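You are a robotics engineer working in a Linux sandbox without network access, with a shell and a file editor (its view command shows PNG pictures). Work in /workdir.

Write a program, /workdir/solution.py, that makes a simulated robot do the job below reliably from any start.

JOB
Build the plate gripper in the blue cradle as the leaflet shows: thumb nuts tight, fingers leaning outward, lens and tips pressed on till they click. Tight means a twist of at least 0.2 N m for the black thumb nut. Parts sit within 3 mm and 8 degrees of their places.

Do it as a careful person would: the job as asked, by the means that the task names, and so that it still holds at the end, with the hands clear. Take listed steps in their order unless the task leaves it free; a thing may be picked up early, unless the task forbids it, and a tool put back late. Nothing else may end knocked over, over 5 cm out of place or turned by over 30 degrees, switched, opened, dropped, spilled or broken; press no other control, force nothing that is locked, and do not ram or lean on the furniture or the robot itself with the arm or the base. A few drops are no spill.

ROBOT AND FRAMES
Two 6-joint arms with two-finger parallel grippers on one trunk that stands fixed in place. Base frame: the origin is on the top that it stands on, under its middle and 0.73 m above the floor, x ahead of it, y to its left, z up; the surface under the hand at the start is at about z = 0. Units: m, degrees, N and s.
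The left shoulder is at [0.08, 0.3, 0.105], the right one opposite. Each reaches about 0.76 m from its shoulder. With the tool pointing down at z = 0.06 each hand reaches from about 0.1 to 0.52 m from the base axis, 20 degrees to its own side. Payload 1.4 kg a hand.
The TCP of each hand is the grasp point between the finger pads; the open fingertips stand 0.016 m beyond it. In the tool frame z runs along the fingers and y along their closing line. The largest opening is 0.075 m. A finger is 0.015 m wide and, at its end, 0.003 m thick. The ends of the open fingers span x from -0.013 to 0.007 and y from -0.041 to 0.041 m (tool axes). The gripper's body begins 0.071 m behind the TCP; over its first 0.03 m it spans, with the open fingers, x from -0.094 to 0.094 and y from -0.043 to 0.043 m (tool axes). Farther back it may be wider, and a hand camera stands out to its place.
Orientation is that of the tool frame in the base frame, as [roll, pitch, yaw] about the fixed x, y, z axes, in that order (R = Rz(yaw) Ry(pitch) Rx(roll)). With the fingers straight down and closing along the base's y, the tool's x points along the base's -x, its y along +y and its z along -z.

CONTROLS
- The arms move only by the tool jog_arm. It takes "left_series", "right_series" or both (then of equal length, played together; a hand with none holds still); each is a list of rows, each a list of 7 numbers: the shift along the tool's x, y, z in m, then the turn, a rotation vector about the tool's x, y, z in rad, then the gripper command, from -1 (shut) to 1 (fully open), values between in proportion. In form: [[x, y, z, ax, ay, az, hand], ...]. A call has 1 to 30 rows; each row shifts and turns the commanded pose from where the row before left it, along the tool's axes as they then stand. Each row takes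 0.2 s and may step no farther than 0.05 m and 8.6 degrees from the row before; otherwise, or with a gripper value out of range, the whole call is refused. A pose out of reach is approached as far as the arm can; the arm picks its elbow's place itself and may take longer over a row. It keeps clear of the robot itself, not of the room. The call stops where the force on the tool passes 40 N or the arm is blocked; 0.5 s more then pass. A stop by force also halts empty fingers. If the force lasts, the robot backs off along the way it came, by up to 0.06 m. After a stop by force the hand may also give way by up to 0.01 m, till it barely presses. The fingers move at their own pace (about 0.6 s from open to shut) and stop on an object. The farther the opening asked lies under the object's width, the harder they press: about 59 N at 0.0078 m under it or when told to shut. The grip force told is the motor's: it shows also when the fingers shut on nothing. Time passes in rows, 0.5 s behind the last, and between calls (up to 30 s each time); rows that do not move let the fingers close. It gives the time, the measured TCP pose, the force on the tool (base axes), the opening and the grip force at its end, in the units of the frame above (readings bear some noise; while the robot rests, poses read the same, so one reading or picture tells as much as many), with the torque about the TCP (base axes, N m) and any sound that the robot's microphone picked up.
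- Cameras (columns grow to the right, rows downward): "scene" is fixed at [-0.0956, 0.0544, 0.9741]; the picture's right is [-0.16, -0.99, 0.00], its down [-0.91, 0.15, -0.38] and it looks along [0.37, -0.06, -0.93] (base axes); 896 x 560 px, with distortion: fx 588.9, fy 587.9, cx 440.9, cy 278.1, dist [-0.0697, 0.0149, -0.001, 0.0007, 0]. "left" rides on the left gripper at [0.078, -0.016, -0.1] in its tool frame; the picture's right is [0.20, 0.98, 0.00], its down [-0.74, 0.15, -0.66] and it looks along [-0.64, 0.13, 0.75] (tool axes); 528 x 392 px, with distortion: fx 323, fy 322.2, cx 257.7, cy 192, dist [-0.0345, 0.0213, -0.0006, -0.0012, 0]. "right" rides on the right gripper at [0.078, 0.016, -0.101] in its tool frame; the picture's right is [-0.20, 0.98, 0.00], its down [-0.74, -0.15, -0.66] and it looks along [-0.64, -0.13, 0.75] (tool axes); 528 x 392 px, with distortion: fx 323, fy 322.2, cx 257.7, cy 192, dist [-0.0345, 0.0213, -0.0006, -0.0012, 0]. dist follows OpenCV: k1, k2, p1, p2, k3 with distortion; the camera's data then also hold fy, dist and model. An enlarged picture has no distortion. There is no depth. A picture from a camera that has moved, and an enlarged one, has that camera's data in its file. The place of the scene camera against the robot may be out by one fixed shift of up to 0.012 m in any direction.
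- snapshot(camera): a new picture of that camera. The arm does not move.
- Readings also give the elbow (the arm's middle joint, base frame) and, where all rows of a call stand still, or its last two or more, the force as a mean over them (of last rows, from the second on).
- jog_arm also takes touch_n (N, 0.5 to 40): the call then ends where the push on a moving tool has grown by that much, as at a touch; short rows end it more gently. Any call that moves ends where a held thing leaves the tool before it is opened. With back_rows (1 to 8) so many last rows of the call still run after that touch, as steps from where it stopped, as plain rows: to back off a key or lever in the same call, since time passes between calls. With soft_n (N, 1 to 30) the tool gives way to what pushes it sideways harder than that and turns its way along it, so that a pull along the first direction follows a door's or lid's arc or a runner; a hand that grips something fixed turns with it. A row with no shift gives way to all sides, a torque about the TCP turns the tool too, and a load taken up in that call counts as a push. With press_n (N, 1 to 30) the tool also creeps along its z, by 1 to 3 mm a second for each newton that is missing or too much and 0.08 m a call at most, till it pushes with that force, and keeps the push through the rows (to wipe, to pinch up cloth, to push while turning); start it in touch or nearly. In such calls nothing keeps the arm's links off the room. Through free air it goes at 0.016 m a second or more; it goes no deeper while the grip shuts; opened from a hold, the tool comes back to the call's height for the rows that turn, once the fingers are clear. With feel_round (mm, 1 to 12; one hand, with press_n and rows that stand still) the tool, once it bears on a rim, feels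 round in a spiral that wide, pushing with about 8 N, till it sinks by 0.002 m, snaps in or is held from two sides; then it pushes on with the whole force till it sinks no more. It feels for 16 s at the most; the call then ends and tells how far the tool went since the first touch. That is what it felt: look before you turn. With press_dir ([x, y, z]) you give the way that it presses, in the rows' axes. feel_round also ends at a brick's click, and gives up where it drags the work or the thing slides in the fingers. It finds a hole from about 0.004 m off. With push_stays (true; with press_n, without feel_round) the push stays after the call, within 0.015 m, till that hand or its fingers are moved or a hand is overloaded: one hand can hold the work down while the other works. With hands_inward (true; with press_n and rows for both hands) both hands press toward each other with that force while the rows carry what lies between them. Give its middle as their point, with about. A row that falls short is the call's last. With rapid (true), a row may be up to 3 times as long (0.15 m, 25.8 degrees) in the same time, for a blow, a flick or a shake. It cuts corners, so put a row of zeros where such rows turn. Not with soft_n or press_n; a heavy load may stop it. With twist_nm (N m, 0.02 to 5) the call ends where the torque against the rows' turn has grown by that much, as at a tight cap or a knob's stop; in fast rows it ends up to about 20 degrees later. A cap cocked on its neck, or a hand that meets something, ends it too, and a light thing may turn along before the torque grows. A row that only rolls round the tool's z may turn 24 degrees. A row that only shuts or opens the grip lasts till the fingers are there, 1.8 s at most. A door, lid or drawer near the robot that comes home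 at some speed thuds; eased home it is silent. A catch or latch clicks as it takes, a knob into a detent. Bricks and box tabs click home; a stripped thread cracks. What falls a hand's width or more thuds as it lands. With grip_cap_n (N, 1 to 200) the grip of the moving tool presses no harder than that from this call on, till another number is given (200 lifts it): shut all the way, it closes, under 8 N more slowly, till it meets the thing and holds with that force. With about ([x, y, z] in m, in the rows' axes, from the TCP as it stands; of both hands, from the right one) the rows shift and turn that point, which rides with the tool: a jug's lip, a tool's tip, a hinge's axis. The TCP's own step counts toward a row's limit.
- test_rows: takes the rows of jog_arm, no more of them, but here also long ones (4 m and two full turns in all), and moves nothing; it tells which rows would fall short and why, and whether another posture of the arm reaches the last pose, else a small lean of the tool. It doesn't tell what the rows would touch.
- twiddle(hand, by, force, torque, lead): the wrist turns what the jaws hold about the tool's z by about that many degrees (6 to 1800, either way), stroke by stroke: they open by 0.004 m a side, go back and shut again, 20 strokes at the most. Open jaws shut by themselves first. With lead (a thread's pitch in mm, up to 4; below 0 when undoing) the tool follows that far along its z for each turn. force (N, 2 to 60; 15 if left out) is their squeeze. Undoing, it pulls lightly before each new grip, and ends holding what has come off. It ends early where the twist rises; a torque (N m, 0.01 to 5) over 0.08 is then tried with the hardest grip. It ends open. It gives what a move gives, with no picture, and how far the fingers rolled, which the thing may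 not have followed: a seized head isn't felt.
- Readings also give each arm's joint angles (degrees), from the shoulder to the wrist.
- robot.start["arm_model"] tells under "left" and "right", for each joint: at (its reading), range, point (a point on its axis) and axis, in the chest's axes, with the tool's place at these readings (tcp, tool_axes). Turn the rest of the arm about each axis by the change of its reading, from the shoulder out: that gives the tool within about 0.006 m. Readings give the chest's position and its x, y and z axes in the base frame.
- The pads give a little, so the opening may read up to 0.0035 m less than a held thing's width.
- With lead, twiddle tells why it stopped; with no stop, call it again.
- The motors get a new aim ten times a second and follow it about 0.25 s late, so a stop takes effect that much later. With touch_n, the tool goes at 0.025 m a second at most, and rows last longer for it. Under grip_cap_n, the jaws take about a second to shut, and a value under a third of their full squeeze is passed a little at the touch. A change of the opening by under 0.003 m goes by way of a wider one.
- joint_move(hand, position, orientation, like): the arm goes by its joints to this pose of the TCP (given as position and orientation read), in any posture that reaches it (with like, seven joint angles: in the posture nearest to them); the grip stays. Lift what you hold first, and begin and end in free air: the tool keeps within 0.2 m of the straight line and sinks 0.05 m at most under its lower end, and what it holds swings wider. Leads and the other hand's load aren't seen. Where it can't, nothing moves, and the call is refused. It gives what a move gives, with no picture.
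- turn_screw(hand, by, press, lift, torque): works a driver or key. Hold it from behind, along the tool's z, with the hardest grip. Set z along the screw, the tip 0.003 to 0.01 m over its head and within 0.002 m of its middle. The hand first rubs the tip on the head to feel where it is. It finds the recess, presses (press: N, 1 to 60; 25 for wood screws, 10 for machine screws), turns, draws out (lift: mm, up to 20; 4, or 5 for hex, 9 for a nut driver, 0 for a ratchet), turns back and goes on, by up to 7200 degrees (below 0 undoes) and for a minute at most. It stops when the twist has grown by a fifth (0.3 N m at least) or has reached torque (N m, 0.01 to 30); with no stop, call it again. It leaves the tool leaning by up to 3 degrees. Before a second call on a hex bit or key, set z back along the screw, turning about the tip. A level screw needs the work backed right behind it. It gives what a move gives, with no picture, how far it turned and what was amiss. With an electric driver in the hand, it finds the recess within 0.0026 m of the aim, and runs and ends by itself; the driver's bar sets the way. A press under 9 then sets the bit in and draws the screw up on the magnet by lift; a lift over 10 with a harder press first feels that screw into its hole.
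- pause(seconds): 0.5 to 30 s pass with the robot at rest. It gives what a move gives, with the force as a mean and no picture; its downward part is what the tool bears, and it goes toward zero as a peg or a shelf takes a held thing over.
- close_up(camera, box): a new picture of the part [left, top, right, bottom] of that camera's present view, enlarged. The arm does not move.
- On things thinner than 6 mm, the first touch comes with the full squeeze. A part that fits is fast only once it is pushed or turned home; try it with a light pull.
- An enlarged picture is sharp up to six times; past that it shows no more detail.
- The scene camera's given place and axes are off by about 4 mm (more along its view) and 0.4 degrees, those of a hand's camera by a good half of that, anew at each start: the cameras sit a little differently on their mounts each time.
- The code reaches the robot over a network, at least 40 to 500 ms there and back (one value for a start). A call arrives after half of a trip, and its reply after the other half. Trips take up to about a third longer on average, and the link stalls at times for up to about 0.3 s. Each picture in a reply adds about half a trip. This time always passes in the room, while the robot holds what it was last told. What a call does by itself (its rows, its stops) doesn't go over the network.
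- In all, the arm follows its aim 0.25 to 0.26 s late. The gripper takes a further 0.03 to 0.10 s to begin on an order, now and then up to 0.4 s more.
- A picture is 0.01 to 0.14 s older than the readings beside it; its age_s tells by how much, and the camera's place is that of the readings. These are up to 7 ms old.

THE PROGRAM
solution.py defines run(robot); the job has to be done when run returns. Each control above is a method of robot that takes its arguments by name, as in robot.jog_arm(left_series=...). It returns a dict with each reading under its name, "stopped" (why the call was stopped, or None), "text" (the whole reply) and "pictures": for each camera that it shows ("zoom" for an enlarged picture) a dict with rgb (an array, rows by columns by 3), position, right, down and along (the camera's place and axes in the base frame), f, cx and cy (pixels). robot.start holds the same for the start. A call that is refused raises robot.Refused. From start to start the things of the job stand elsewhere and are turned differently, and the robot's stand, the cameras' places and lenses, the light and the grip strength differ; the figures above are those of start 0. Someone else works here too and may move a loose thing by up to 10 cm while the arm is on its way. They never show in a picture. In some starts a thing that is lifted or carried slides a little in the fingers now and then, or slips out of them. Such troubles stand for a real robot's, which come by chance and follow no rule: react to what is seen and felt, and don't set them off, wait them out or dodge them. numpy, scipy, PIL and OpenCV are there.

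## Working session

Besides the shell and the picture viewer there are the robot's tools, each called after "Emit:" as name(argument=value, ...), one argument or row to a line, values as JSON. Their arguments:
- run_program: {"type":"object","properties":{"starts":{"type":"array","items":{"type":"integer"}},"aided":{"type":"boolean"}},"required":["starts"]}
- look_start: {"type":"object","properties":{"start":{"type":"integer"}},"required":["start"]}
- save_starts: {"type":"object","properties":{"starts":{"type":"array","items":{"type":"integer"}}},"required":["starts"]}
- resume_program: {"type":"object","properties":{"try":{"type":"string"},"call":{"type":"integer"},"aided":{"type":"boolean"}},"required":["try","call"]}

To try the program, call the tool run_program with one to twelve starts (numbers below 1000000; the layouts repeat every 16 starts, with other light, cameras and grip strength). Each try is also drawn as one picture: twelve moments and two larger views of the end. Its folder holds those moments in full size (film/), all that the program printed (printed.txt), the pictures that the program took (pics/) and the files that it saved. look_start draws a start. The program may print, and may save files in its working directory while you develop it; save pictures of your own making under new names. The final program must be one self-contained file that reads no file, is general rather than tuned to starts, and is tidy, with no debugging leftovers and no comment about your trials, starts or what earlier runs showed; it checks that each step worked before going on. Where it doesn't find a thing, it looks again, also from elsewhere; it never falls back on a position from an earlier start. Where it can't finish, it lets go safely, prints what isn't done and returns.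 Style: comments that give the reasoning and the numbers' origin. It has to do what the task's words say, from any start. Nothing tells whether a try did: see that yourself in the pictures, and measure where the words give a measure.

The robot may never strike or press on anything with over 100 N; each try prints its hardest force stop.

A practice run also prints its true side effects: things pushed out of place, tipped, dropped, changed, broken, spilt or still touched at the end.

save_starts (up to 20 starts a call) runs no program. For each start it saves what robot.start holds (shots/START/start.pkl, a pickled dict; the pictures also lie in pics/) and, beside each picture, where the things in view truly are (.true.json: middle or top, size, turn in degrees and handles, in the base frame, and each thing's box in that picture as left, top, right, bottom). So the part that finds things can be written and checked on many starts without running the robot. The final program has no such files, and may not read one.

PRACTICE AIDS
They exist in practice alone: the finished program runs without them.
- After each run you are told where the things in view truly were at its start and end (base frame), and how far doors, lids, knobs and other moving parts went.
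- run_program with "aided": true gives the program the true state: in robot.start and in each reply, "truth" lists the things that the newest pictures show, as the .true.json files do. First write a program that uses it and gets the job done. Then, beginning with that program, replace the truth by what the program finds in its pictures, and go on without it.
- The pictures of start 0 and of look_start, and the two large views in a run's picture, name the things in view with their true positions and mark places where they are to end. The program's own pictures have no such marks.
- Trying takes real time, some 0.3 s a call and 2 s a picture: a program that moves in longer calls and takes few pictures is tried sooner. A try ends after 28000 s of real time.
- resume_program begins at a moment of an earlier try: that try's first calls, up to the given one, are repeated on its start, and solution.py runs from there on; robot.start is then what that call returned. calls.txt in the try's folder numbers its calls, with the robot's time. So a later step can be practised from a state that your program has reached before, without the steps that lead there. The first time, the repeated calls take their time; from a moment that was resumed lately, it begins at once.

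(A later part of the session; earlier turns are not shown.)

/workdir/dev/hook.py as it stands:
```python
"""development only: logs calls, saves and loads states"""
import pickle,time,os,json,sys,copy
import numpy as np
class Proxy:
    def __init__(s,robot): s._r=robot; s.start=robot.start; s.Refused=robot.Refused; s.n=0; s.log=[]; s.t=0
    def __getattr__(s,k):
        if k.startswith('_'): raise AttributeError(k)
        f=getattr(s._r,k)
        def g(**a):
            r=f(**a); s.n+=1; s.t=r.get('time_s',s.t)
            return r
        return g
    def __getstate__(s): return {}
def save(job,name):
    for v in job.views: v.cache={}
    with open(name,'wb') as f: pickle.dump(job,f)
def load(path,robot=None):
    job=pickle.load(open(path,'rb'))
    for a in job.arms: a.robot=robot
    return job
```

```bash
cd /workdir; ls; wc -l src/*.py dev/*.py; cat solution.py; cat src/a_kin.py src/b_shape.py
```

```text
dev
pics
runs
shots
solution.py
src
start0
  154 src/a_kin.py
  111 src/b_shape.py
  190 src/c_vision.py
   54 src/d_parts.py
  226 src/e_arm.py
   73 src/f_table.py
   88 src/g_kinds.py
  186 src/h_room.py
  218 src/i_survey.py
   10 dev/cal0.py
   33 dev/cal1.py
   14 dev/dbg.py
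   45 dev/fitdims.py
   28 dev/g0.py
   10 dev/g1.py
   36 dev/g2.py
   11 dev/g3.py
   20 dev/hook.py
   20 dev/j0.py
   58 dev/k0.py
   57 dev/m0.py
    9 dev/mont.py
   45 dev/s0.py
   28 dev/s1.py
   16 dev/s2.py
   13 dev/shapes0.py
  133 dev/v0.py
 1886 total
import sys; sys.path[:0]=['/workdir/src','/workdir/dev']
from i_survey import *
import hook,time
def run(robot):
    np.set_printoptions(precision=2,suppress=True,linewidth=200)
    r=hook.Proxy(robot); t0=time.time(); c0=time.process_time(); job=Surveyor(r)
    try: job.survey()
    finally:
        hook.save(job,'survey.pkl')
        print('calls',r.n,'sim',r.t,'real',round(time.time()-t0),'cpu',round(time.process_time()-c0),'sightings',len(job.sightings),'parts',len(job.parts))
import functools
import itertools
import os

os.environ.setdefault("OPENBLAS_NUM_THREADS", "1")  # all matrices here are small

import cv2
import numpy as np
from scipy.spatial import ConvexHull
from scipy.spatial.transform import Rotation

MM = 1e-3
DEG = np.pi / 180
EX, EY, EZ = np.eye(3)


# ----------------------------------------------------------------------------
# Rigid motions (4 x 4 matrices; most helpers take whole stacks of them)
# ----------------------------------------------------------------------------

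def unit(v):
    return v / np.maximum(np.linalg.norm(v, axis=-1, keepdims=True), 1e-12)


def rot(vector):
    return cv2.Rodrigues(np.asarray(vector, float))[0]


def rotvec(R):
    return Rotation.from_matrix(R).as_rotvec()


def spin(axis, angle):
    """Rotation matrices about coordinate axis 0, 1 or 2."""
    R = np.zeros(np.shape(angle) + (3, 3))
    i, j = (axis + 1) % 3, (axis + 2) % 3
    R[..., axis, axis] = 1
    R[..., i, i] = R[..., j, j] = np.cos(angle)
    R[..., j, i] = np.sin(angle)
    R[..., i, j] = -R[..., j, i]
    return R


def pose(R=np.eye(3), p=(0, 0, 0)):
    T = np.zeros(np.broadcast_shapes(np.shape(R)[:-2], np.shape(p)[:-1]) + (4, 4))
    T[..., :3, :3], T[..., :3, 3], T[..., 3, 3] = R, p, 1
    return T


def flat(x, y, yaw, z=0.0):
    return pose(spin(2, yaw), np.stack(np.broadcast_arrays(x, y, z), -1))


def inv(T):
    R = np.swapaxes(T[..., :3, :3], -1, -2)
    return pose(R, -(R @ T[..., :3, 3:])[..., 0])


def move(T, X):
    return X @ np.swapaxes(T[..., :3, :3], -1, -2) + (T[..., None, :3, 3] if T.ndim > 2 else T[:3, 3])


def shifted(T, d):
    return pose(p=d) @ T


def nudge(T, origin, x):
    """T shifted by x[:3] and turned by x[3:] about origin."""
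    R = rot(x[3:])
    return pose(R, origin - R @ origin + x[:3]) @ T


def gap(A, B):
    """Shift and turn that lead from pose A to pose B, in the axes they are given in."""
    return np.r_[B[:3, 3] - A[:3, 3], rotvec(B[:3, :3] @ A[:3, :3].T)]


def blend(A, B, t):
    return nudge(A, A[:3, 3], gap(A, B) * t)


def yaw_of(T):
    return np.arctan2(T[..., 1, 0], T[..., 0, 0])


def wrap(angle):
    return (angle + np.pi) % (2 * np.pi) - np.pi


# ----------------------------------------------------------------------------
# Kinematics. The lengths are those of robot.start["arm_model"]. The joints are
# yaw, three pitches, wrist swing and roll; the TCP lies 44 mm off the roll axis.
# ----------------------------------------------------------------------------

SHOULDER = np.array([0.02, 0.0, 0.105])
UPPER_ARM = np.array([0.0, 0.0, 0.26403])
FOREARM = np.array([-0.060, 0.0, 0.245])
WRIST = np.array([0.0, 0.0, 0.074])
TOOL = np.array([0.044, 0.0, 0.1663])
BASES = {"left": np.array([0.06, 0.3, 0.0]), "right": np.array([0.06, -0.3, 0.0])}
LIMITS = np.array([[-148, 148], [-88, 118], [2, 175], [-88, 88], [-88, 88], [-118, 118]]) * DEG


def chain(base, q):
    """Tool pose, and a point on and the direction of each joint's axis."""
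    q = np.moveaxis(np.asarray(q, float), -1, 0)
    R1 = spin(2, q[0])
    R2, R3, R4 = (R1 @ spin(1, a) for a in np.cumsum(q[1:4], 0))
    R6 = R4 @ spin(0, q[4]) @ spin(2, q[5])
    p2 = base + R1 @ SHOULDER
    p3 = p2 + R2 @ UPPER_ARM
    p4 = p3 + R3 @ FOREARM
    p5 = p4 + R4 @ WRIST
    points = np.stack([base + 0 * p2, p2, p3, p4, p5, p5], -2)
    axes = np.stack([R1[..., 2], R1[..., 1], R1[..., 1], R1[..., 1], R4[..., 0], R6[..., 2]], -2)
    return pose(R6, p5 + R6 @ TOOL), points, axes


def forward(base, q):
    return chain(base, q)[0]


def jacobian(base, q, point):
    _, points, axes = chain(base, q)
    return np.vstack([np.cross(axes, point - points).T, axes.T])


def inverse(base, T):
    """Joint angles for tool poses, elbow up; NaN beyond the stretched arm."""
    R = T[..., :3, :3]
    w = T[..., :3, 3] - R @ TOOL - base
    q1 = np.arctan2(w[..., 1], w[..., 0])
    R = spin(2, -q1) @ R
    pitch = np.arctan2(R[..., 0, 2], R[..., 2, 2]) % (2 * np.pi)
    q5 = -np.arcsin(np.clip(R[..., 1, 2], -1, 1))
    q6 = np.arctan2(R[..., 1, 0], R[..., 1, 1])
    r = np.hypot(w[..., 0], w[..., 1]) - SHOULDER[0] - WRIST[2] * np.sin(pitch)
    z = w[..., 2] - SHOULDER[2] - WRIST[2] * np.cos(pitch)
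    a, b = UPPER_ARM[2], np.linalg.norm(FOREARM)
    c = (r * r + z * z - a * a - b * b) / (2 * a * b)
    bend = np.arccos(np.where(np.abs(c) <= 1, c, np.nan))
    q2 = np.arctan2(r, z) - np.arctan2(b * np.sin(bend), a + b * np.cos(bend))
    q3 = bend - np.arctan2(FOREARM[0], FOREARM[2])
    return np.stack([q1, q2, q3, pitch - q2 - q3, q5, q6], -1)


def read_pose(reply, hand):
    R = Rotation.from_euler("xyz", reply[hand + "_orientation"], degrees=True)
    return pose(R.as_matrix(), reply[hand + "_position"])


def camera_pose(picture):
    u, _, v = np.linalg.svd(np.array([picture[k] for k in ("right", "down", "along")]).T)
    return pose(u @ v, picture["position"])
from a_kin import *  # build: skip


# ----------------------------------------------------------------------------
# Shapes. A shape is a list of lofts: convex cross-sections stacked along z,
# solid (+1) or cut away (-1), with edges rounded by some radius. All in mm.
# ----------------------------------------------------------------------------

def rect(x, y, sx, sy, z, r=0):
    arc = np.arange(5) * 22.5 if r else [0]
    return np.array([[x + a * (sx / 2 - r) + r * np.cos((90 * k + t) * DEG),
                      y + b * (sy / 2 - r) + r * np.sin((90 * k + t) * DEG), z]
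                     for k, (a, b) in enumerate(((1, 1), (-1, 1), (-1, -1), (1, -1))) for t in arc])


def lathe(profile, x=0, y=0, sign=1, rho=0):
    """A round loft from (diameter, height) pairs."""
    n = 32 if max(d for d, _ in profile) > 10.7 else 16
    t = np.arange(n) * 2 * np.pi / n
    circle = np.c_[np.cos(t), np.sin(t), 0 * t] * (1 + (np.pi / n) ** 2 / 3) / 2  # same mean radius
    return [circle * d + [x, y, z] for d, z in profile], sign, rho


def box(x, sx, sy, z0, z1, r=0, chamfer=0, rho=0, y=0):
    top = [rect(x, y, sx - 2 * chamfer, sy - 2 * chamfer, z1, r)] if chamfer else []
    return [rect(x, y, sx, sy, z0, r), rect(x, y, sx, sy, z1 - chamfer, r)] + top, 1, rho


def peg(x, d, z0, z1, chamfer=0, rho=0, y=0):
    top = [(d - 2 * chamfer, z1)] if chamfer else []
    return lathe([(d, z0), (d, z1 - chamfer)] + top, x, y, 1, rho)


def slot(x, sx, sy, z0, z1, chamfer=0):
    return box(x, sx, sy, z0, z1, 0, chamfer)[0][:2] + (
        [rect(x, 0, sx + 2 * chamfer, sy + 2 * chamfer, z1)] if chamfer else []), -1, 0


def bore(x, d, z0, z1, chamfer):
    return lathe([(d, z0), (d, z1 - chamfer), (d + 2 * chamfer, z1)], x, sign=-1)


class Shape:
    """Points along a shape's edges, and the planes that bound its convex pieces."""

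    def __init__(self, lofts, spacing, counts=None):
        edges, planes, signs, self.first, self.solids, self.lofts = [], [], [], [], [], lofts
        for sections, sign, rho in lofts:
            S = np.array(sections) * MM
            after = np.roll(S, -1, 1)
            N = unit(np.cross(after[1:] - S[:-1], S[1:] - after[:-1]))
            up = np.tile(EZ, (S.shape[1], 1))
            radius = np.full(len(up), rho * MM)
            for i in range(len(S)):
                below = sign * (N[i - 1] if i else -up)
                edges.append(np.c_[S[i], after[i], below, sign * N[i] if i < len(N) else up, radius])
            for i, n in enumerate(N):
                edges.append(np.c_[S[i], S[i + 1], sign * np.roll(n, 1, 0), sign * n, radius])
                self.first.append(sum(map(len, planes)))
                signs.append(sign)
                caps = [[0, 0, -1, -S[i, 0, 2]], [0, 0, 1, S[i + 1, 0, 2]]]
                planes.append(np.r_[np.c_[n, (n * S[i]).sum(1)], caps])
                if sign > 0:
                    self.solids.append(np.r_[S[i], S[i + 1]])
        self.planes, self.signs = np.concatenate(planes).astype(np.float32), np.array(signs, np.float32)
        E = np.concatenate(edges)
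        length = np.linalg.norm(E[:, 3:6] - E[:, :3], axis=1) / (spacing * MM)
        self.counts = np.maximum(1, np.round(length)).astype(int) if counts is None else counts
        t = np.concatenate([(np.arange(c) + .5) / c for c in self.counts])
        self.share = np.repeat(length / self.counts, self.counts)
        E = np.repeat(E, self.counts, 0)
        self.P = E[:, :3] + t[:, None] * (E[:, 3:6] - E[:, :3])
        self.D, self.N1, self.N2, self.rho = unit(E[:, 3:6] - E[:, :3]), E[:, 6:9], E[:, 9:12], E[:, 12]
        self.cos = (self.N1 * self.N2).sum(1)
        self.crease = self.cos < .89  # facets of a round face meet at under 27 degrees
        self.corners = np.concatenate(self.solids)
        self.centre = (self.corners.min(0) + self.corners.max(0)) / 2
        self.radius = np.linalg.norm(self.corners - self.centre, axis=1).max()

    def thickness(self, X, eye):
        """How much material lies between the points X and the eye."""
        n, d = self.planes[:, :3], self.planes[:, 3]
        a = X.astype(np.float32) @ n.T - d
        slope = a - (n @ eye.astype(np.float32) - d)
        slope[np.abs(slope) < 1e-9] = 1e-9
        t = a / slope
        enter = np.maximum.reduceat(np.where(slope > 0, t, 0), self.first, 1).clip(0, 1)
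        leave = np.minimum.reduceat(np.where(slope > 0, 1, t), self.first, 1).clip(0, 1)
        return np.maximum(leave - enter, 0) @ self.signs * np.linalg.norm(X - eye, axis=1)

    def hides(self, X, eye):
        ray = unit(X - eye)
        i = np.flatnonzero(np.linalg.norm(np.cross(self.centre - eye, ray), axis=1) < self.radius)
        hidden = np.zeros(len(X), bool)
        if len(i):
            hidden[i] = self.thickness(X[i], eye) > .3 * MM
        return hidden

    def visible(self, eye):
        """The edge points seen from the eye, and which of them are on an outline."""
        front1, front2 = ((N * (eye - self.P)).sum(1) > 0 for N in (self.N1, self.N2))
        i = np.flatnonzero(np.where(self.crease, front1 | front2, front1 ^ front2))
        i = i[self.thickness(self.P[i] + unit(self.N1[i] + self.N2[i]) * .1 * MM, eye) < .15 * MM]
        return i, (front1 ^ front2)[i]

    def points(self, eye, i):
        """Where those edge points show, given the rounding of the edges."""
        v, N1, N2 = unit(eye - self.P[i]), self.N1[i], self.N2[i]
        f1, f2 = (N1 * v).sum(1)[:, None], (N2 * v).sum(1)[:, None]
        n = np.where(f1 * f2 < 0, np.abs(f2) * N1 + np.abs(f1) * N2, N1 + N2)
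        return self.P[i] + self.rho[i, None] * (unit(n) - (N1 + N2) / np.maximum(1 + self.cos[i, None], .3))
```

```bash
cd /workdir; cat src/c_vision.py src/d_parts.py
```

```text
from b_shape import *  # build: skip


# ----------------------------------------------------------------------------
# Seeing: a shape is laid over a picture and moved till its edges lie on the
# picture's edges. Logarithms of the colours make that independent of the light.
# ----------------------------------------------------------------------------

OPPONENT = np.array([[.33, .8, -.45], [.34, -.8, -.45], [.33, 0, .9]], np.float32)


class View:
    """A picture without distortion, the camera's pose and the things that block its sight."""

    def __init__(self, picture, camera, hiders=()):
        self.rgb, self.f = picture["rgb"], picture["f"]
        self.c = np.array([picture["cx"], picture["cy"]], float)
        self.F = np.log(self.rgb.astype(np.float32) + 25) @ OPPONENT
        self.cache = {}
        self.place(camera, hiders)

    def place(self, camera, hiders):
        self.camera, self.hiders = camera, list(hiders)
        self.eye, self.to_camera = camera[:3, 3], inv(camera)

    def px(self, X):
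        X = move(self.to_camera, X)
        return X[..., :2] / np.maximum(X[..., 2:], 1e-3) * self.f + self.c

    def ray(self, u):
        d = (np.asarray(u, float) - self.c) / self.f
        return np.concatenate([d, np.ones_like(d[..., :1])], -1) @ self.camera[:3, :3].T

    def ground(self, u, z=0.0):
        d = self.ray(u)
        return self.eye + d * (z - self.eye[2]) / np.minimum(d[..., 2:], -1e-3)

    def shows(self, X, hiders=()):
        u = self.px(X)
        ok = ((u > 2) & (u < np.array(self.rgb.shape[1::-1]) - 3)).all(1)
        for shape, T in self.hiders + list(hiders):
            i, back = np.flatnonzero(ok), inv(T)
            ok[i] = ~shape.hides(move(back, X[i]), move(back, self.eye))
        return ok

    def mask(self, things, grow=0):
        """The pixels that the (shape, pose) pairs cover."""
        mask = np.zeros(self.rgb.shape[:2], np.uint8)
        for shape, T in things:
            for solid in shape.solids:
                X = move(T, solid)
                ahead = move(self.to_camera, X)[:, 2] > .005
                if ahead.sum() > 2:
                    u = np.round(self.px(X[ahead])).clip(-2e4, 2e4).astype(np.int32)
                    cv2.fillConvexPoly(mask, cv2.convexHull(u), 1)
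        change = cv2.dilate if grow > 0 else cv2.erode
        return change(mask, np.ones((2 * abs(grow) + 1,) * 2, np.uint8)) > 0

    def gradient(self, blur):
        if blur not in self.cache:
            F = cv2.GaussianBlur(self.F, (0, 0), blur)
            k = np.sqrt(blur * blur + .6) * 2.5 / 8  # a sharp step then reads as its height
            self.cache[blur] = [cv2.Sobel(F, cv2.CV_32F, a, 1 - a, scale=k) for a in (1, 0)]
        return self.cache[blur]

    def peaks(self, u, n, reach, blur):
        """Offsets and strengths (0 to 1) of the edges along the normals n through the pixels u."""
        k = np.arange(-reach - 1, reach + 2)
        where = (u[:, None] + k[None, :, None] * n[:, None]).astype(np.float32)
        gx, gy = (cv2.remap(g, where, None, cv2.INTER_LINEAR) for g in self.gradient(blur))
        nx, ny = n.astype(np.float32).T[:, :, None, None]
        across, along = ((gx * nx + gy * ny) ** 2).sum(2), ((gx * ny - gy * nx) ** 2).sum(2)
        g = np.sqrt(across)
        left, mid, right = g[:, :-2], g[:, 1:-1], g[:, 2:]
        top = (mid >= left) & (mid > right)
        offset = k[1:-1] + np.where(top, .5 * (left - right) / np.minimum(left - 2 * mid + right, -1e-9), 0)
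        aligned = (across / (across + along + 1e-9))[:, 1:-1] ** 6
        return offset, top * mid * mid / (mid * mid + .06 ** 2) * aligned  # 6 % contrast counts half

    def responses(self, step):
        """Blurred edge strength for eight directions, on a grid of so many pixels."""
        if ("responses", step) not in self.cache:
            gx, gy = self.gradient(1.3)
            xx, xy, yy = (gx * gx).sum(2), (gx * gy).sum(2), (gy * gy).sum(2)
            maps = []
            for a in np.arange(8) * np.pi / 8:
                p = (xx * np.cos(a) ** 2 + xy * np.sin(2 * a) + yy * np.sin(a) ** 2).astype(np.float32)
                p = cv2.dilate(p / (p + .08 ** 2) * (p / (xx + yy + 1e-9)) ** 3, np.ones((3, 3)))
                maps.append(cv2.GaussianBlur(p, (0, 0), .6 * step)[::step, ::step])
            self.cache["responses", step] = np.array(maps)
        return self.cache["responses", step]


class Edges:
    """The edge points of a shape that a view shows, and how they move with the shape."""

    def __init__(self, view, shape, T, hiders=()):
        eye = move(inv(T), view.eye)
        i, outline = shape.visible(eye)
        X = move(T, shape.points(eye, i))
        ok = view.shows(X, hiders)
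        self.seen = shape.share[i[ok]].sum() / max(shape.share[i].sum(), 1e-9)
        self.i, self.outline, self.X = i[ok], outline[ok], X[ok]
        Y = move(view.to_camera, self.X)
        D = shape.D[self.i] @ (view.to_camera @ T)[:3, :3].T
        t = D[:, :2] - Y[:, :2] / Y[:, 2:] * D[:, 2:]
        self.weight = np.minimum(np.linalg.norm(t, axis=1) * shape.share[self.i], 1.3)
        self.u, self.n = view.px(self.X), unit(t)[:, ::-1] * [-1, 1]
        g = np.c_[self.n, -(self.n * Y[:, :2]).sum(1) / Y[:, 2]] * view.f / Y[:, 2:]
        self.g = g @ view.camera[:3, :3].T  # pixels across the edge for each metre of shift

    def jacobian(self, origin):
        return np.c_[self.g, np.cross(self.X - origin, self.g)]


def loose(xy, z, tilt, yaw):
    """Information matrix of a pose that is known within so many mm and degrees."""
    return np.diag(1 / np.array([xy * MM, xy * MM, z * MM, tilt * DEG, tilt * DEG, yaw * DEG]) ** 2)


def fit(views, body, T, prior, widths=(5, 3, 2, 1.3, .9), hiders=(), anchor=None):
    """Pose, score (share of edges found, 0 to 1) and information matrix of the best fit.

    The body is a shape, or a list of shapes with their poses in it. Each edge
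    point is drawn to the picture's edges within a width that shrinks from round
    to round; the prior holds the pose near the anchor.
    """
    anchor = T if anchor is None else anchor
    members = body if isinstance(body, list) else [(body, np.eye(4))]
    for width in widths:
        origin, sets, placed = T[:3, 3], [], [(shape, T @ offset) for shape, offset in members]
        for view, member in itertools.product(views, placed):
            e = Edges(view, *member, list(hiders) + [m for m in placed if m is not member])
            if len(e.i):
                found = view.peaks(e.u, e.n, int(2.5 * width + 2), .7 if width < 2.5 else 1.3)
                sets.append((e.jacobian(origin), e.weight, *found))
        if sum(len(s[0]) for s in sets) < 8:
            return T, 0.0, np.zeros((6, 6))
        J, weight, offset, strength = map(np.concatenate, zip(*sets))
        away, x = gap(anchor, T), np.zeros(6)
        for _ in range(6):
            pull = strength * np.exp(-.5 * ((offset - (J @ x)[:, None]) / width) ** 2)
            total = pull.sum(1)
            w = total / (total + .15) * weight * .25 / width ** 2  # neighbours err alike: four count as one
            H = (J.T * w) @ J
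            x = np.linalg.solve(H + prior, J.T @ (w * (pull * offset).sum(1) / (total + 1e-9)) - prior @ away)
        T = nudge(T, origin, x)
    hit = (strength * np.exp(-.5 * (offset - (J @ x)[:, None]) ** 2)).max(1)
    return T, hit @ weight / weight.sum(), H


def slide(view, shape, T, reach, hiders=(), step=3):
    """Best shift of a shape across the picture within reach pixels: the shift and its score."""
    e = Edges(view, shape, T, hiders)
    if len(e.i) < 8:
        return np.zeros(2), 0.0
    maps, r = view.responses(step), int(reach // step) + 1
    padded = view.cache.get(("padded", step, r))
    if padded is None:
        padded = view.cache["padded", step, r] = np.pad(maps, ((0, 0), (r, r + 1), (r, r + 1)))
    windows = np.lib.stride_tricks.sliding_window_view(padded, (2 * r + 1,) * 2, (1, 2))
    direction = np.round(np.arctan2(e.n[:, 1], e.n[:, 0]) / np.pi * 8).astype(int) % 8
    x, y = np.round(e.u / step).astype(int).T
    weight = (e.weight * (1 + e.outline)).astype(np.float32)
    score = np.tensordot(weight / weight.sum(), windows[direction, y, x], 1)
    y, x = np.unravel_index(score.argmax(), score.shape)
    return step * np.array([x - r, y - r]), float(score.max())


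def slid(view, shape, T, shift):
    """The pose moved level by that shift in the picture."""
    centre = move(T, shape.centre)
    return shifted(T, view.ground(view.px(centre) + shift, centre[2]) - centre)


def span(view, shape, T):
    """The shape's size in the picture, in pixels."""
    return 2 * shape.radius * view.f / np.linalg.norm(move(T, shape.centre) - view.eye)


def search(view, shape, poses, reach, prior, hiders=(), keep=3):
    """The best fit that starts from any of the poses, shifted by up to reach metres."""
    size = span(view, shape, poses[0])
    step = int(np.clip(min(size, size * .045 / shape.radius) / 36, 2, 7))
    pixels = size * reach / (2 * shape.radius)
    trials = [(*slide(view, shape, T, pixels, hiders, step), T) for T in poses]
    trials.sort(key=lambda trial: -trial[1])
    widths = [w for w in (8, 5, 3, 2, 1.3, .9) if w < 1.7 * step]
    fits = [fit([view], shape, slid(view, shape, T, shift), prior, widths, hiders) for shift, _, T in trials[:keep]]
    return max(fits, key=lambda f: f[1])
from c_vision import *  # build: skip


# ----------------------------------------------------------------------------
# The things of the job, measured in close-ups (mm; origin in the middle of the
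# underside, x along the long side). Undersides are drawn 0.4 mm high, since
# their rounded edge shows there.
# ----------------------------------------------------------------------------

FOOT = .4
BOTH = (1, -1)

CRADLE = Shape(
    [box(0, 200, 70, FOOT, 8, 5, rho=.6), box(0, 60, 44, 8, 22, 1.5, rho=.5), slot(0, 44.8, 28.8, 8.5, 22, 1.4)]
    + [box(67 * s, 25.9, 39.8, 8, 42.1, rho=.6) for s in BOTH] + [peg(60 * s, 5.9, 42.1, 49.2, 1.1) for s in BOTH]
    + [peg(91 * s, 8.6, 8, 9.5, y=25 * t) for s in BOTH for t in BOTH], 2.5)

SHAPES = {
    "motor": Shape(
        [box(0, 44, 28, z0, z1, rho=.8) for z0, z1 in ((FOOT, 6.1), (6.1, 27.3), (27.3, 34))]
        + [peg(0, 15.9, 34, 39.4, 1.2), box(0, 9, 5, 39.4, 50.2, chamfer=1.05)], 1.2),
    "housing": Shape(
        [box(0, 180, 52, FOOT, 24.4, 4, rho=.6), slot(0, 132, 43.8, 17, 24.4), slot(0, 132, 35.6, 7.9, 17),
         bore(0, 16.9, FOOT, 7.9, 1)] + [peg(78 * s, 5.6, 24.4, 40.2, 1) for s in BOTH]
        + [bore(60 * s, 6.9, FOOT, 7.9, 1) for s in BOTH], 2.5),
    "disc": Shape(
        [peg(0, 32, FOOT, 8, rho=.4), slot(0, 9.7, 5.7, FOOT, 8, .8)]
        + [peg(11.5 * s, 5, 8, 15.2, 1) for s in BOTH], .8),
    "slider": Shape(
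        [box(0, 42, 42.6, FOOT, 7, 2, rho=.5), slot(-12, 6, 24, FOOT, 7, .95),
         box(9, 14, 16, 7, 22, chamfer=.8), box(9, 8, 12, 22, 34, chamfer=1.2)], 1),
    "cover": Shape(
        [box(0, 180, 52, FOOT, 6, 4, rho=.6), peg(0, 22, 6, 19.8), peg(0, 14, 19.8, 27.1, 1)]
        + [slot(29 * s, 24.9, 17.4, FOOT, 6, 1) for s in BOTH] + [bore(78 * s, 6.7, FOOT, 6, 1) for s in BOTH], 2),
    "nut": Shape([peg(0, 14, FOOT, 4), peg(0, 24, 4.2, 16, rho=.3), bore(0, 6.5, FOOT, 16, .75)], .8),
    "lens": Shape(
        [peg(0, 22, FOOT, 9.2), lathe([(22, 9.2), (22, 11.4), (20.9, 13), (18.4, 14.9), (13, 16.4), (6, 17)])], .8),
    "finger": Shape(
        [box(0, 24, 24, FOOT, 13, 2, rho=.4), box(0, 24, 24, 13, 17, 2, rho=.7),
         ([rect(0, 0, 15.7, 13.9, 17), rect(11.33, 0, 17.34, 13.9, 40.6), rect(14, 0, 12, 13.9, 52.6)], 1, .8),
         peg(14, 7.9, 52.6, 63.9, 1.2)], 1),
    "tip": Shape([peg(0, 17, FOOT, 12.5), lathe([(17, 12.5), (17, 15), (12, 17.6)])], .8),
}

# One jaw in the tool frame: z, then the span along x, then inner and outer face beyond half the opening.
JAW = [(-68, -94, 7, 3.6, 31), (-54.8, -66, 7, 3, 25), (-14.1, -29.9, 6.8, 1.1, 7.8), (12.7, -6, 6.7, -.15, 3)]


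@functools.lru_cache(64)
def jaws(width, rails=False):
    """The gripper at an opening; the rails are what else of it the hand's camera sees."""
    lofts = [([rect((x0 + x1) / 2, s * (width / MM + y0 + y1) / 2, x1 - x0, y1 - y0, z)
               for z, x0, x1, y0, y1 in JAW[0 if rails else 1:]], 1, 0) for s in BOTH]
    return Shape(lofts + [box(-42, 104, 150, -100, -61)] * rails, 50 if rails else 1)
```

```bash
cd /workdir; cat src/e_arm.py src/f_table.py
```

```text
from d_parts import *  # build: skip


class Trouble(Exception):
    """A step did not work; the text says what was seen or felt."""


# ----------------------------------------------------------------------------
# One arm. Its readings are off by a fixed angle in each joint, by some play and
# by some sag, all of which calibrate() finds. Its joints stay behind their
# command by their friction, so each command is set ahead by a lag that is
# learnt on the way.
# ----------------------------------------------------------------------------

STIFFNESS = np.array([80, 80, 80, 10, 10, 10.])  # N m / rad: torque read against lag, pressing on the table
FULL_OPENING = .075
ROW_SHIFT, ROW_TURN = .04, 7.5 * DEG  # safely under the limits of a row
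PICTURE = np.array([528, 392])


class Arm:
    # Rows: joint offsets, play, sag for each metre of lever, twist of the camera's mount about the TCP.
    PRIOR = np.array([np.zeros(6), np.array([.17, .05, .05, .08, .15, .1]) * DEG, np.zeros(6), np.zeros(6)])
    SPREAD = np.array([np.array([1.5, 1, 1, 4, 1.5, 1.5]) * DEG, np.full(6, .06 * DEG),
                       np.array([.01, 1, 1, 2, 2, .01]) * DEG, [.5 * MM] * 3 + [.25 * DEG] * 3])

    def __init__(self, robot, hand):
        self.robot, self.hand, self.base, self.reply = robot, hand, BASES[hand], robot.start
        self.side = 1 if hand == "left" else -1
        self.lens = robot.start["pictures"][hand]
        self.told_mount = inv(read_pose(robot.start, hand)) @ camera_pose(self.lens)
        self.mount, self.errors = self.told_mount, self.PRIOR.copy()
        self.command, self.aim, self.synced = self.read, FULL_OPENING, False
        self.sounds, self.load = [], None
        # The lag of each joint is friction * direction + weight * lever + constant, by least squares.
        self.lag_info = np.tile(np.diag([2., .02, 2.]), (6, 1, 1))
        self.lag_sum = np.outer([.5, .7, .9, .65, .7, .55], [2 * DEG, 0, 0])

    # -- where it is ---------------------------------------------------------

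    @property
    def read(self):
        return inverse(self.base, read_pose(self.reply, self.hand))

    @property
    def width(self):
        return self.reply[self.hand + "_grip_width"]

    @property
    def force(self):
        return np.array(self.reply.get(self.hand + "_mean force", self.reply[self.hand + "_wrist_force"]))

    def levers(self, q):
        """How far the hand sinks for each radian of each joint."""
        T, points, axes = chain(self.base, q)
        middle = points[..., 5:, :] + .06 * T[..., None, :3, 2]
        return -np.cross(axes, middle - points)[..., 2]

    def terms(self, read, command):
        """What the first three rows of the errors are multiplied with."""
        return np.array([np.ones(6), -np.tanh((command - read) / (.3 * DEG)), self.levers(read)])

    def true(self, read, command):
        return read + (self.errors[:3] * self.terms(read, command)).sum(0)

    def as_read(self, q):
        return q - self.errors[0] - self.errors[2] * self.levers(q)

    @property
    def q(self):
        return self.true(self.read, self.command)

    @property
    def tool(self):
        return forward(self.base, self.q)

    @property
    def camera_in_tool(self):
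        return nudge(self.mount, np.zeros(3), self.errors[3])

    def solve(self, T, margin=3 * DEG):
        """Joint angles for tool poses; NaN where a joint would come within the margin of its end."""
        q = inverse(self.base, T)
        read = q - self.errors[0]
        ok = ((read > LIMITS[:, 0] + margin) & (read < LIMITS[:, 1] - margin)).all(-1)
        ok &= q[..., 1] > -35 * DEG  # farther back, the elbow leaves the room that the cameras have seen
        return np.where(ok[..., None], q, np.nan)

    # -- moving --------------------------------------------------------------

    def take(self, reply):
        self.reply = reply
        self.sounds += [str(v) for k, v in reply.items() if "sound" in k or "microphone" in k]

    def sync(self):
        """Rows only add to the commanded pose; a move by the joints sets it to a known one."""
        T = forward(self.base, self.read)
        angles = Rotation.from_matrix(T[:3, :3]).as_euler("xyz", degrees=True)
        self.command, self.synced = self.read, True
        try:
            self.take(self.robot.joint_move(hand=self.hand, position=T[:3, 3].tolist(), orientation=angles.tolist()))
        except self.robot.Refused:
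            self.synced = False

    def send(self, commands, still=0, **options):
        """Play joint commands as rows. Returns why the call was cut short, if it was."""
        path = [self.command]
        for q in np.clip(commands, LIMITS[:, 0] + .4 * DEG, LIMITS[:, 1] - .4 * DEG).reshape(-1, 6):
            d = gap(forward(self.base, path[-1]), forward(self.base, q))
            size = max(np.linalg.norm(d[:3]) / ROW_SHIFT, np.linalg.norm(d[3:]) / ROW_TURN,
                       np.abs(q - path[-1]).max() / (1.2 * ROW_TURN))
            path += list(np.linspace(path[-1], q, int(size) + 2)[1:])
        path += path[-1:] * still
        T = forward(self.base, path)
        grip = float(np.clip(2 * self.aim / FULL_OPENING - 1, -1, 1))
        rows = [np.r_[d[:3, 3], rotvec(d[:3, :3])].round(8).tolist() + [grip] for d in inv(T[:-1]) @ T[1:]]
        for i in range(0, len(rows), 30):
            self.take(self.robot.jog_arm(**{self.hand + "_series": rows[i:i + 30]}, **options))
            self.command = path[min(i + 30, len(rows))]
            if self.reply["stopped"] or any("out of reach" in key for key in self.reply):
                self.command, self.synced = self.read, False
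                return self.reply["stopped"] or "the arm fell short"
        return None

    def lag(self, q, direction):
        friction, weight, constant = np.linalg.solve(self.lag_info, self.lag_sum[..., None])[..., 0].T
        return friction * direction + weight * self.levers(q) + constant

    def follow(self, path, forces=None, relax=True, **options):
        """Go through true joint angles, one a row, pushing with the forces (base axes) at the TCP.

        Relaxing puts the command in the middle of the friction, where the arm
        neither creeps on nor has play.
        """
        start = self.q
        last, direction, commands = start, np.zeros(6), []
        for i, q in enumerate(path):
            moved = np.abs(q - last) > .08 * DEG
            direction, last = np.where(moved, np.sign(q - last), direction), np.where(moved, q, last)
            commands.append(self.as_read(q) + self.lag(q, direction))
            if forces is not None:
                commands[-1] += forces[i] @ jacobian(self.base, q, forward(self.base, q)[:3, 3])[:3] / STIFFNESS
        ahead = commands[-1]
        if relax:
            commands += [ahead] * 2 + [self.as_read(q) + self.lag(q, 0)]
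        stopped = self.send(commands, 0 if relax else 1, **options)
        if stopped:
            raise Trouble(stopped)
        if relax:
            lag = ahead - self.as_read(self.q)
            used = (direction != 0) & (np.abs(self.q - start) > .5 * DEG) & (np.abs(lag) < 3 * DEG)
            x = np.c_[direction, self.levers(q), np.ones(6)] * used[:, None]
            self.lag_info += x[:, :, None] * x[:, None]
            self.lag_sum += x * lag[:, None]

    def grip(self, aim, **options):
        self.aim = aim
        return self.send([], 1, **options)

    # -- looking -------------------------------------------------------------

    def look(self, points=None, least=88):
        """The hand camera's view, enlarged round the points if there are any."""
        box = np.r_[0, 0, PICTURE]
        if points is not None:
            X = move(inv(self.tool @ self.camera_in_tool), points)
            u = X[:, :2] / np.maximum(X[:, 2:], .01) * self.lens["f"] + [self.lens["cx"], self.lens["cy"]]
            u = u.clip(0, PICTURE)
            size = PICTURE * np.clip(((np.ptp(u, axis=0) + 24) / PICTURE).max(), least / PICTURE[0], 1)
            corner = ((u.min(0) + u.max(0) - size) / 2).clip(0, PICTURE - size)
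            box = np.r_[corner, corner + size]
        picture = self.robot.close_up(camera=self.hand, box=[int(round(b)) for b in box])["pictures"]["zoom"]
        return HandView(self, picture)


class HandView(View):
    """A hand camera's view, with the readings that it was taken at."""

    def __init__(self, arm, picture):
        super().__init__(picture, np.eye(4))
        self.arm, self.command, self.jaws = arm, arm.command, jaws(round(arm.width, 4), rails=True)
        self.read = inverse(arm.base, camera_pose(picture) @ inv(arm.told_mount))
        self.renew()

    def renew(self):
        self.tool = forward(self.arm.base, self.arm.true(self.read, self.command))
        self.place(self.tool @ self.arm.camera_in_tool, [(self.jaws, self.tool)])
        return self


class Sighting:
    """The cradle's pose as a hand camera saw it."""

    def __init__(self, view, T, information):
        self.arm, self.read, self.terms = view.arm, view.read, view.arm.terms(view.read, view.command)
        self.seen = view.to_camera @ T
        J = jacobian(self.arm.base, view.read, T[:3, 3])
        noise = np.linalg.inv(information + loose(50, 50, 20, 20)) + np.linalg.inv(loose(.15, .2, .1, .05))
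        self.weight = np.linalg.inv(noise + J @ J.T * (.05 * DEG) ** 2)


def calibrate(arms, sightings, cradle):
    """Fit the arms' errors and the cradle's pose: it is fixed, and flat on the table."""
    n = Arm.PRIOR.size
    prior = np.r_[np.ones(3), np.tile(Arm.SPREAD.ravel(), len(arms)) ** -2]
    for turn in range(5):
        H = np.diag(prior)
        g = prior * np.concatenate([np.zeros(3)] + [(arm.errors - Arm.PRIOR).ravel() for arm in arms])
        for s in sightings:
            q = s.read + (s.arm.errors[:3] * s.terms).sum(0)
            tool = forward(s.arm.base, q)
            T = tool @ s.arm.camera_in_tool @ s.seen
            Jq, R = jacobian(s.arm.base, q, T[:3, 3]), tool[:3, :3]
            Jm = np.block([[R, np.cross(R.T, T[:3, 3] - tool[:3, 3]).T], [0 * R, R]])
            J, first = np.zeros((6, len(prior))), 3 + n * arms.index(s.arm)
            J[[0, 1, 5], [0, 1, 2]] = -1
            J[:, first:first + n] = np.hstack([Jq * t for t in s.terms] + [Jm])
            r = gap(cradle, T)
            W = s.weight / (1 + (turn > 1) * r @ s.weight @ r / 20)  # a bad fit counts for little
            H += J.T @ W @ J
            g += J.T @ W @ r
        x = -np.linalg.solve(H, g)
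        cradle = flat(*(cradle[:2, 3] + x[:2]), yaw_of(cradle) + x[2])
        for arm, dx in zip(arms, x[3:].reshape(len(arms), *Arm.PRIOR.shape)):
            arm.errors = arm.errors + dx
    return cradle
from e_arm import *  # build: skip


# ----------------------------------------------------------------------------
# Colours and the table. Colours are ratios of red to green and of green to
# blue, taken against the brown table, which cancels each camera's cast.
# ----------------------------------------------------------------------------

TABLE_TINT = np.array([.18, .22])
HUES = {"red": (-30, 22), "orange": (38, 67), "gold": (67, 100), "green": (125, 180), "blue": (-160, -110)}


def colours(view):
    """Masks of the view's pixels by colour; 'plain' is all that has no hue and is not bare table."""
    if "colours" not in view.cache:
        L = np.log(cv2.GaussianBlur(view.rgb, (0, 0), .9).astype(np.float32) + 10)
        tint, light = L[..., :2] - L[..., 1:], L.mean(2)
        free = ~view.mask(view.hiders, 4)
        pixels = np.dstack(np.meshgrid(*map(np.arange, view.rgb.shape[1::-1])))
        near = np.linalg.norm(view.ground(pixels) - view.eye, axis=2) < .42
        brown = free & (np.linalg.norm(tint - TABLE_TINT, axis=2) < .17) & (tint.sum(2) > .15)
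        sample = brown & near if (brown & near).sum() > 9000 else brown if brown.sum() > 9000 else free | True
        reddest = sample & (tint.sum(2) >= np.median(tint.sum(2)[sample]))  # the walls are paler
        a, b = np.moveaxis(tint - (np.median(tint[reddest], 0) if brown.sum() > 9000 else TABLE_TINT), 2, 0)
        light -= np.median(light[reddest])
        vivid, hue = np.hypot(a, b) > np.where(a + b < 0, .5, .3), np.arctan2(b, a) / DEG
        masks = {name: free & vivid & (hue > low) & (hue <= high) for name, (low, high) in HUES.items()}
        gx, gy = view.gradient(.7)
        edgy = (gx * gx + gy * gy).sum(2) > .06 ** 2
        masks["black"] = free & ~vivid & (light < -.65)
        masks["table"] = free & ~vivid & ~edgy & (a + b > -.15) & (light > -.65) & (light < .4)
        masks["pale"] = free & ~vivid & (a + b < -.15) & (light > -.1)
        masks["plain"] = free & ~masks["table"] & ~(cv2.dilate(vivid.astype(np.uint8), np.ones((7, 7))) > 0)
        masks["free"] = free
        view.cache["colours"] = masks
    return view.cache["colours"]


CELL = .005
GRID = np.dstack(np.meshgrid(np.arange(-.3, 1, CELL), np.arange(-.9, .8, CELL), [0.0], indexing="ij"))
BOARD = np.array([.42, .193, .265])  # width, depth and height of the leaflet on its stand


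def ground_map(views, colour):
    """How many of the views show that colour where each cell of the table's plane lies."""
    count = np.zeros(GRID.shape[:2], np.float32)
    for view in views:
        mask = colours(view)[colour].astype(np.uint8)
        if colour == "table":  # only the large piece in the foreground, not a like patch of wall behind an edge
            n, label, stats, _ = cv2.connectedComponentsWithStats(cv2.erode(mask, np.ones((3, 3))), connectivity=4)
            mask = (label > 0) & (stats[:, 4] > 150)[label]
        seen = cv2.remap(mask.astype(np.uint8), view.px(GRID).astype(np.float32), None, cv2.INTER_NEAREST)
        count += seen * (np.linalg.norm(GRID - view.eye, axis=2) < .85)
    return count


def find_leaflet(table, pale):
    """Pose of the middle of the leaflet's lower edge (x leads into it), and how well it matched.

    That edge is a pale strip as wide as the leaflet, with table in front and at both ends.
    """
    paper = (pale > table).astype(np.float32) - (table > pale)
    x, y = np.meshgrid(*[np.arange(-54, 55) * CELL] * 2, indexing="ij")
    best = (-1, None)
    for yaw in np.arange(-80, 81, 2) * DEG:
        u, v = x * np.cos(yaw) + y * np.sin(yaw), np.abs(y * np.cos(yaw) - x * np.sin(yaw))
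        inside, wide = v < BOARD[0] / 2, v < BOARD[0] / 2 + .03
        parts = (inside & (u > 0) & (u < .02), inside & (u < 0) & (u > -.02), wide & ~inside & (u > 0) & (u < .025))
        kernel = sum(w * part / part.sum() for w, part in zip((.4, -.3, -.3), parts))
        score = cv2.filter2D(paper, -1, kernel.astype(np.float32), borderType=cv2.BORDER_CONSTANT)
        i = np.unravel_index(score.argmax(), score.shape)
        best = max(best, (score[i], flat(*GRID[i][:2], yaw)), key=lambda b: b[0])
    return best[::-1]
```

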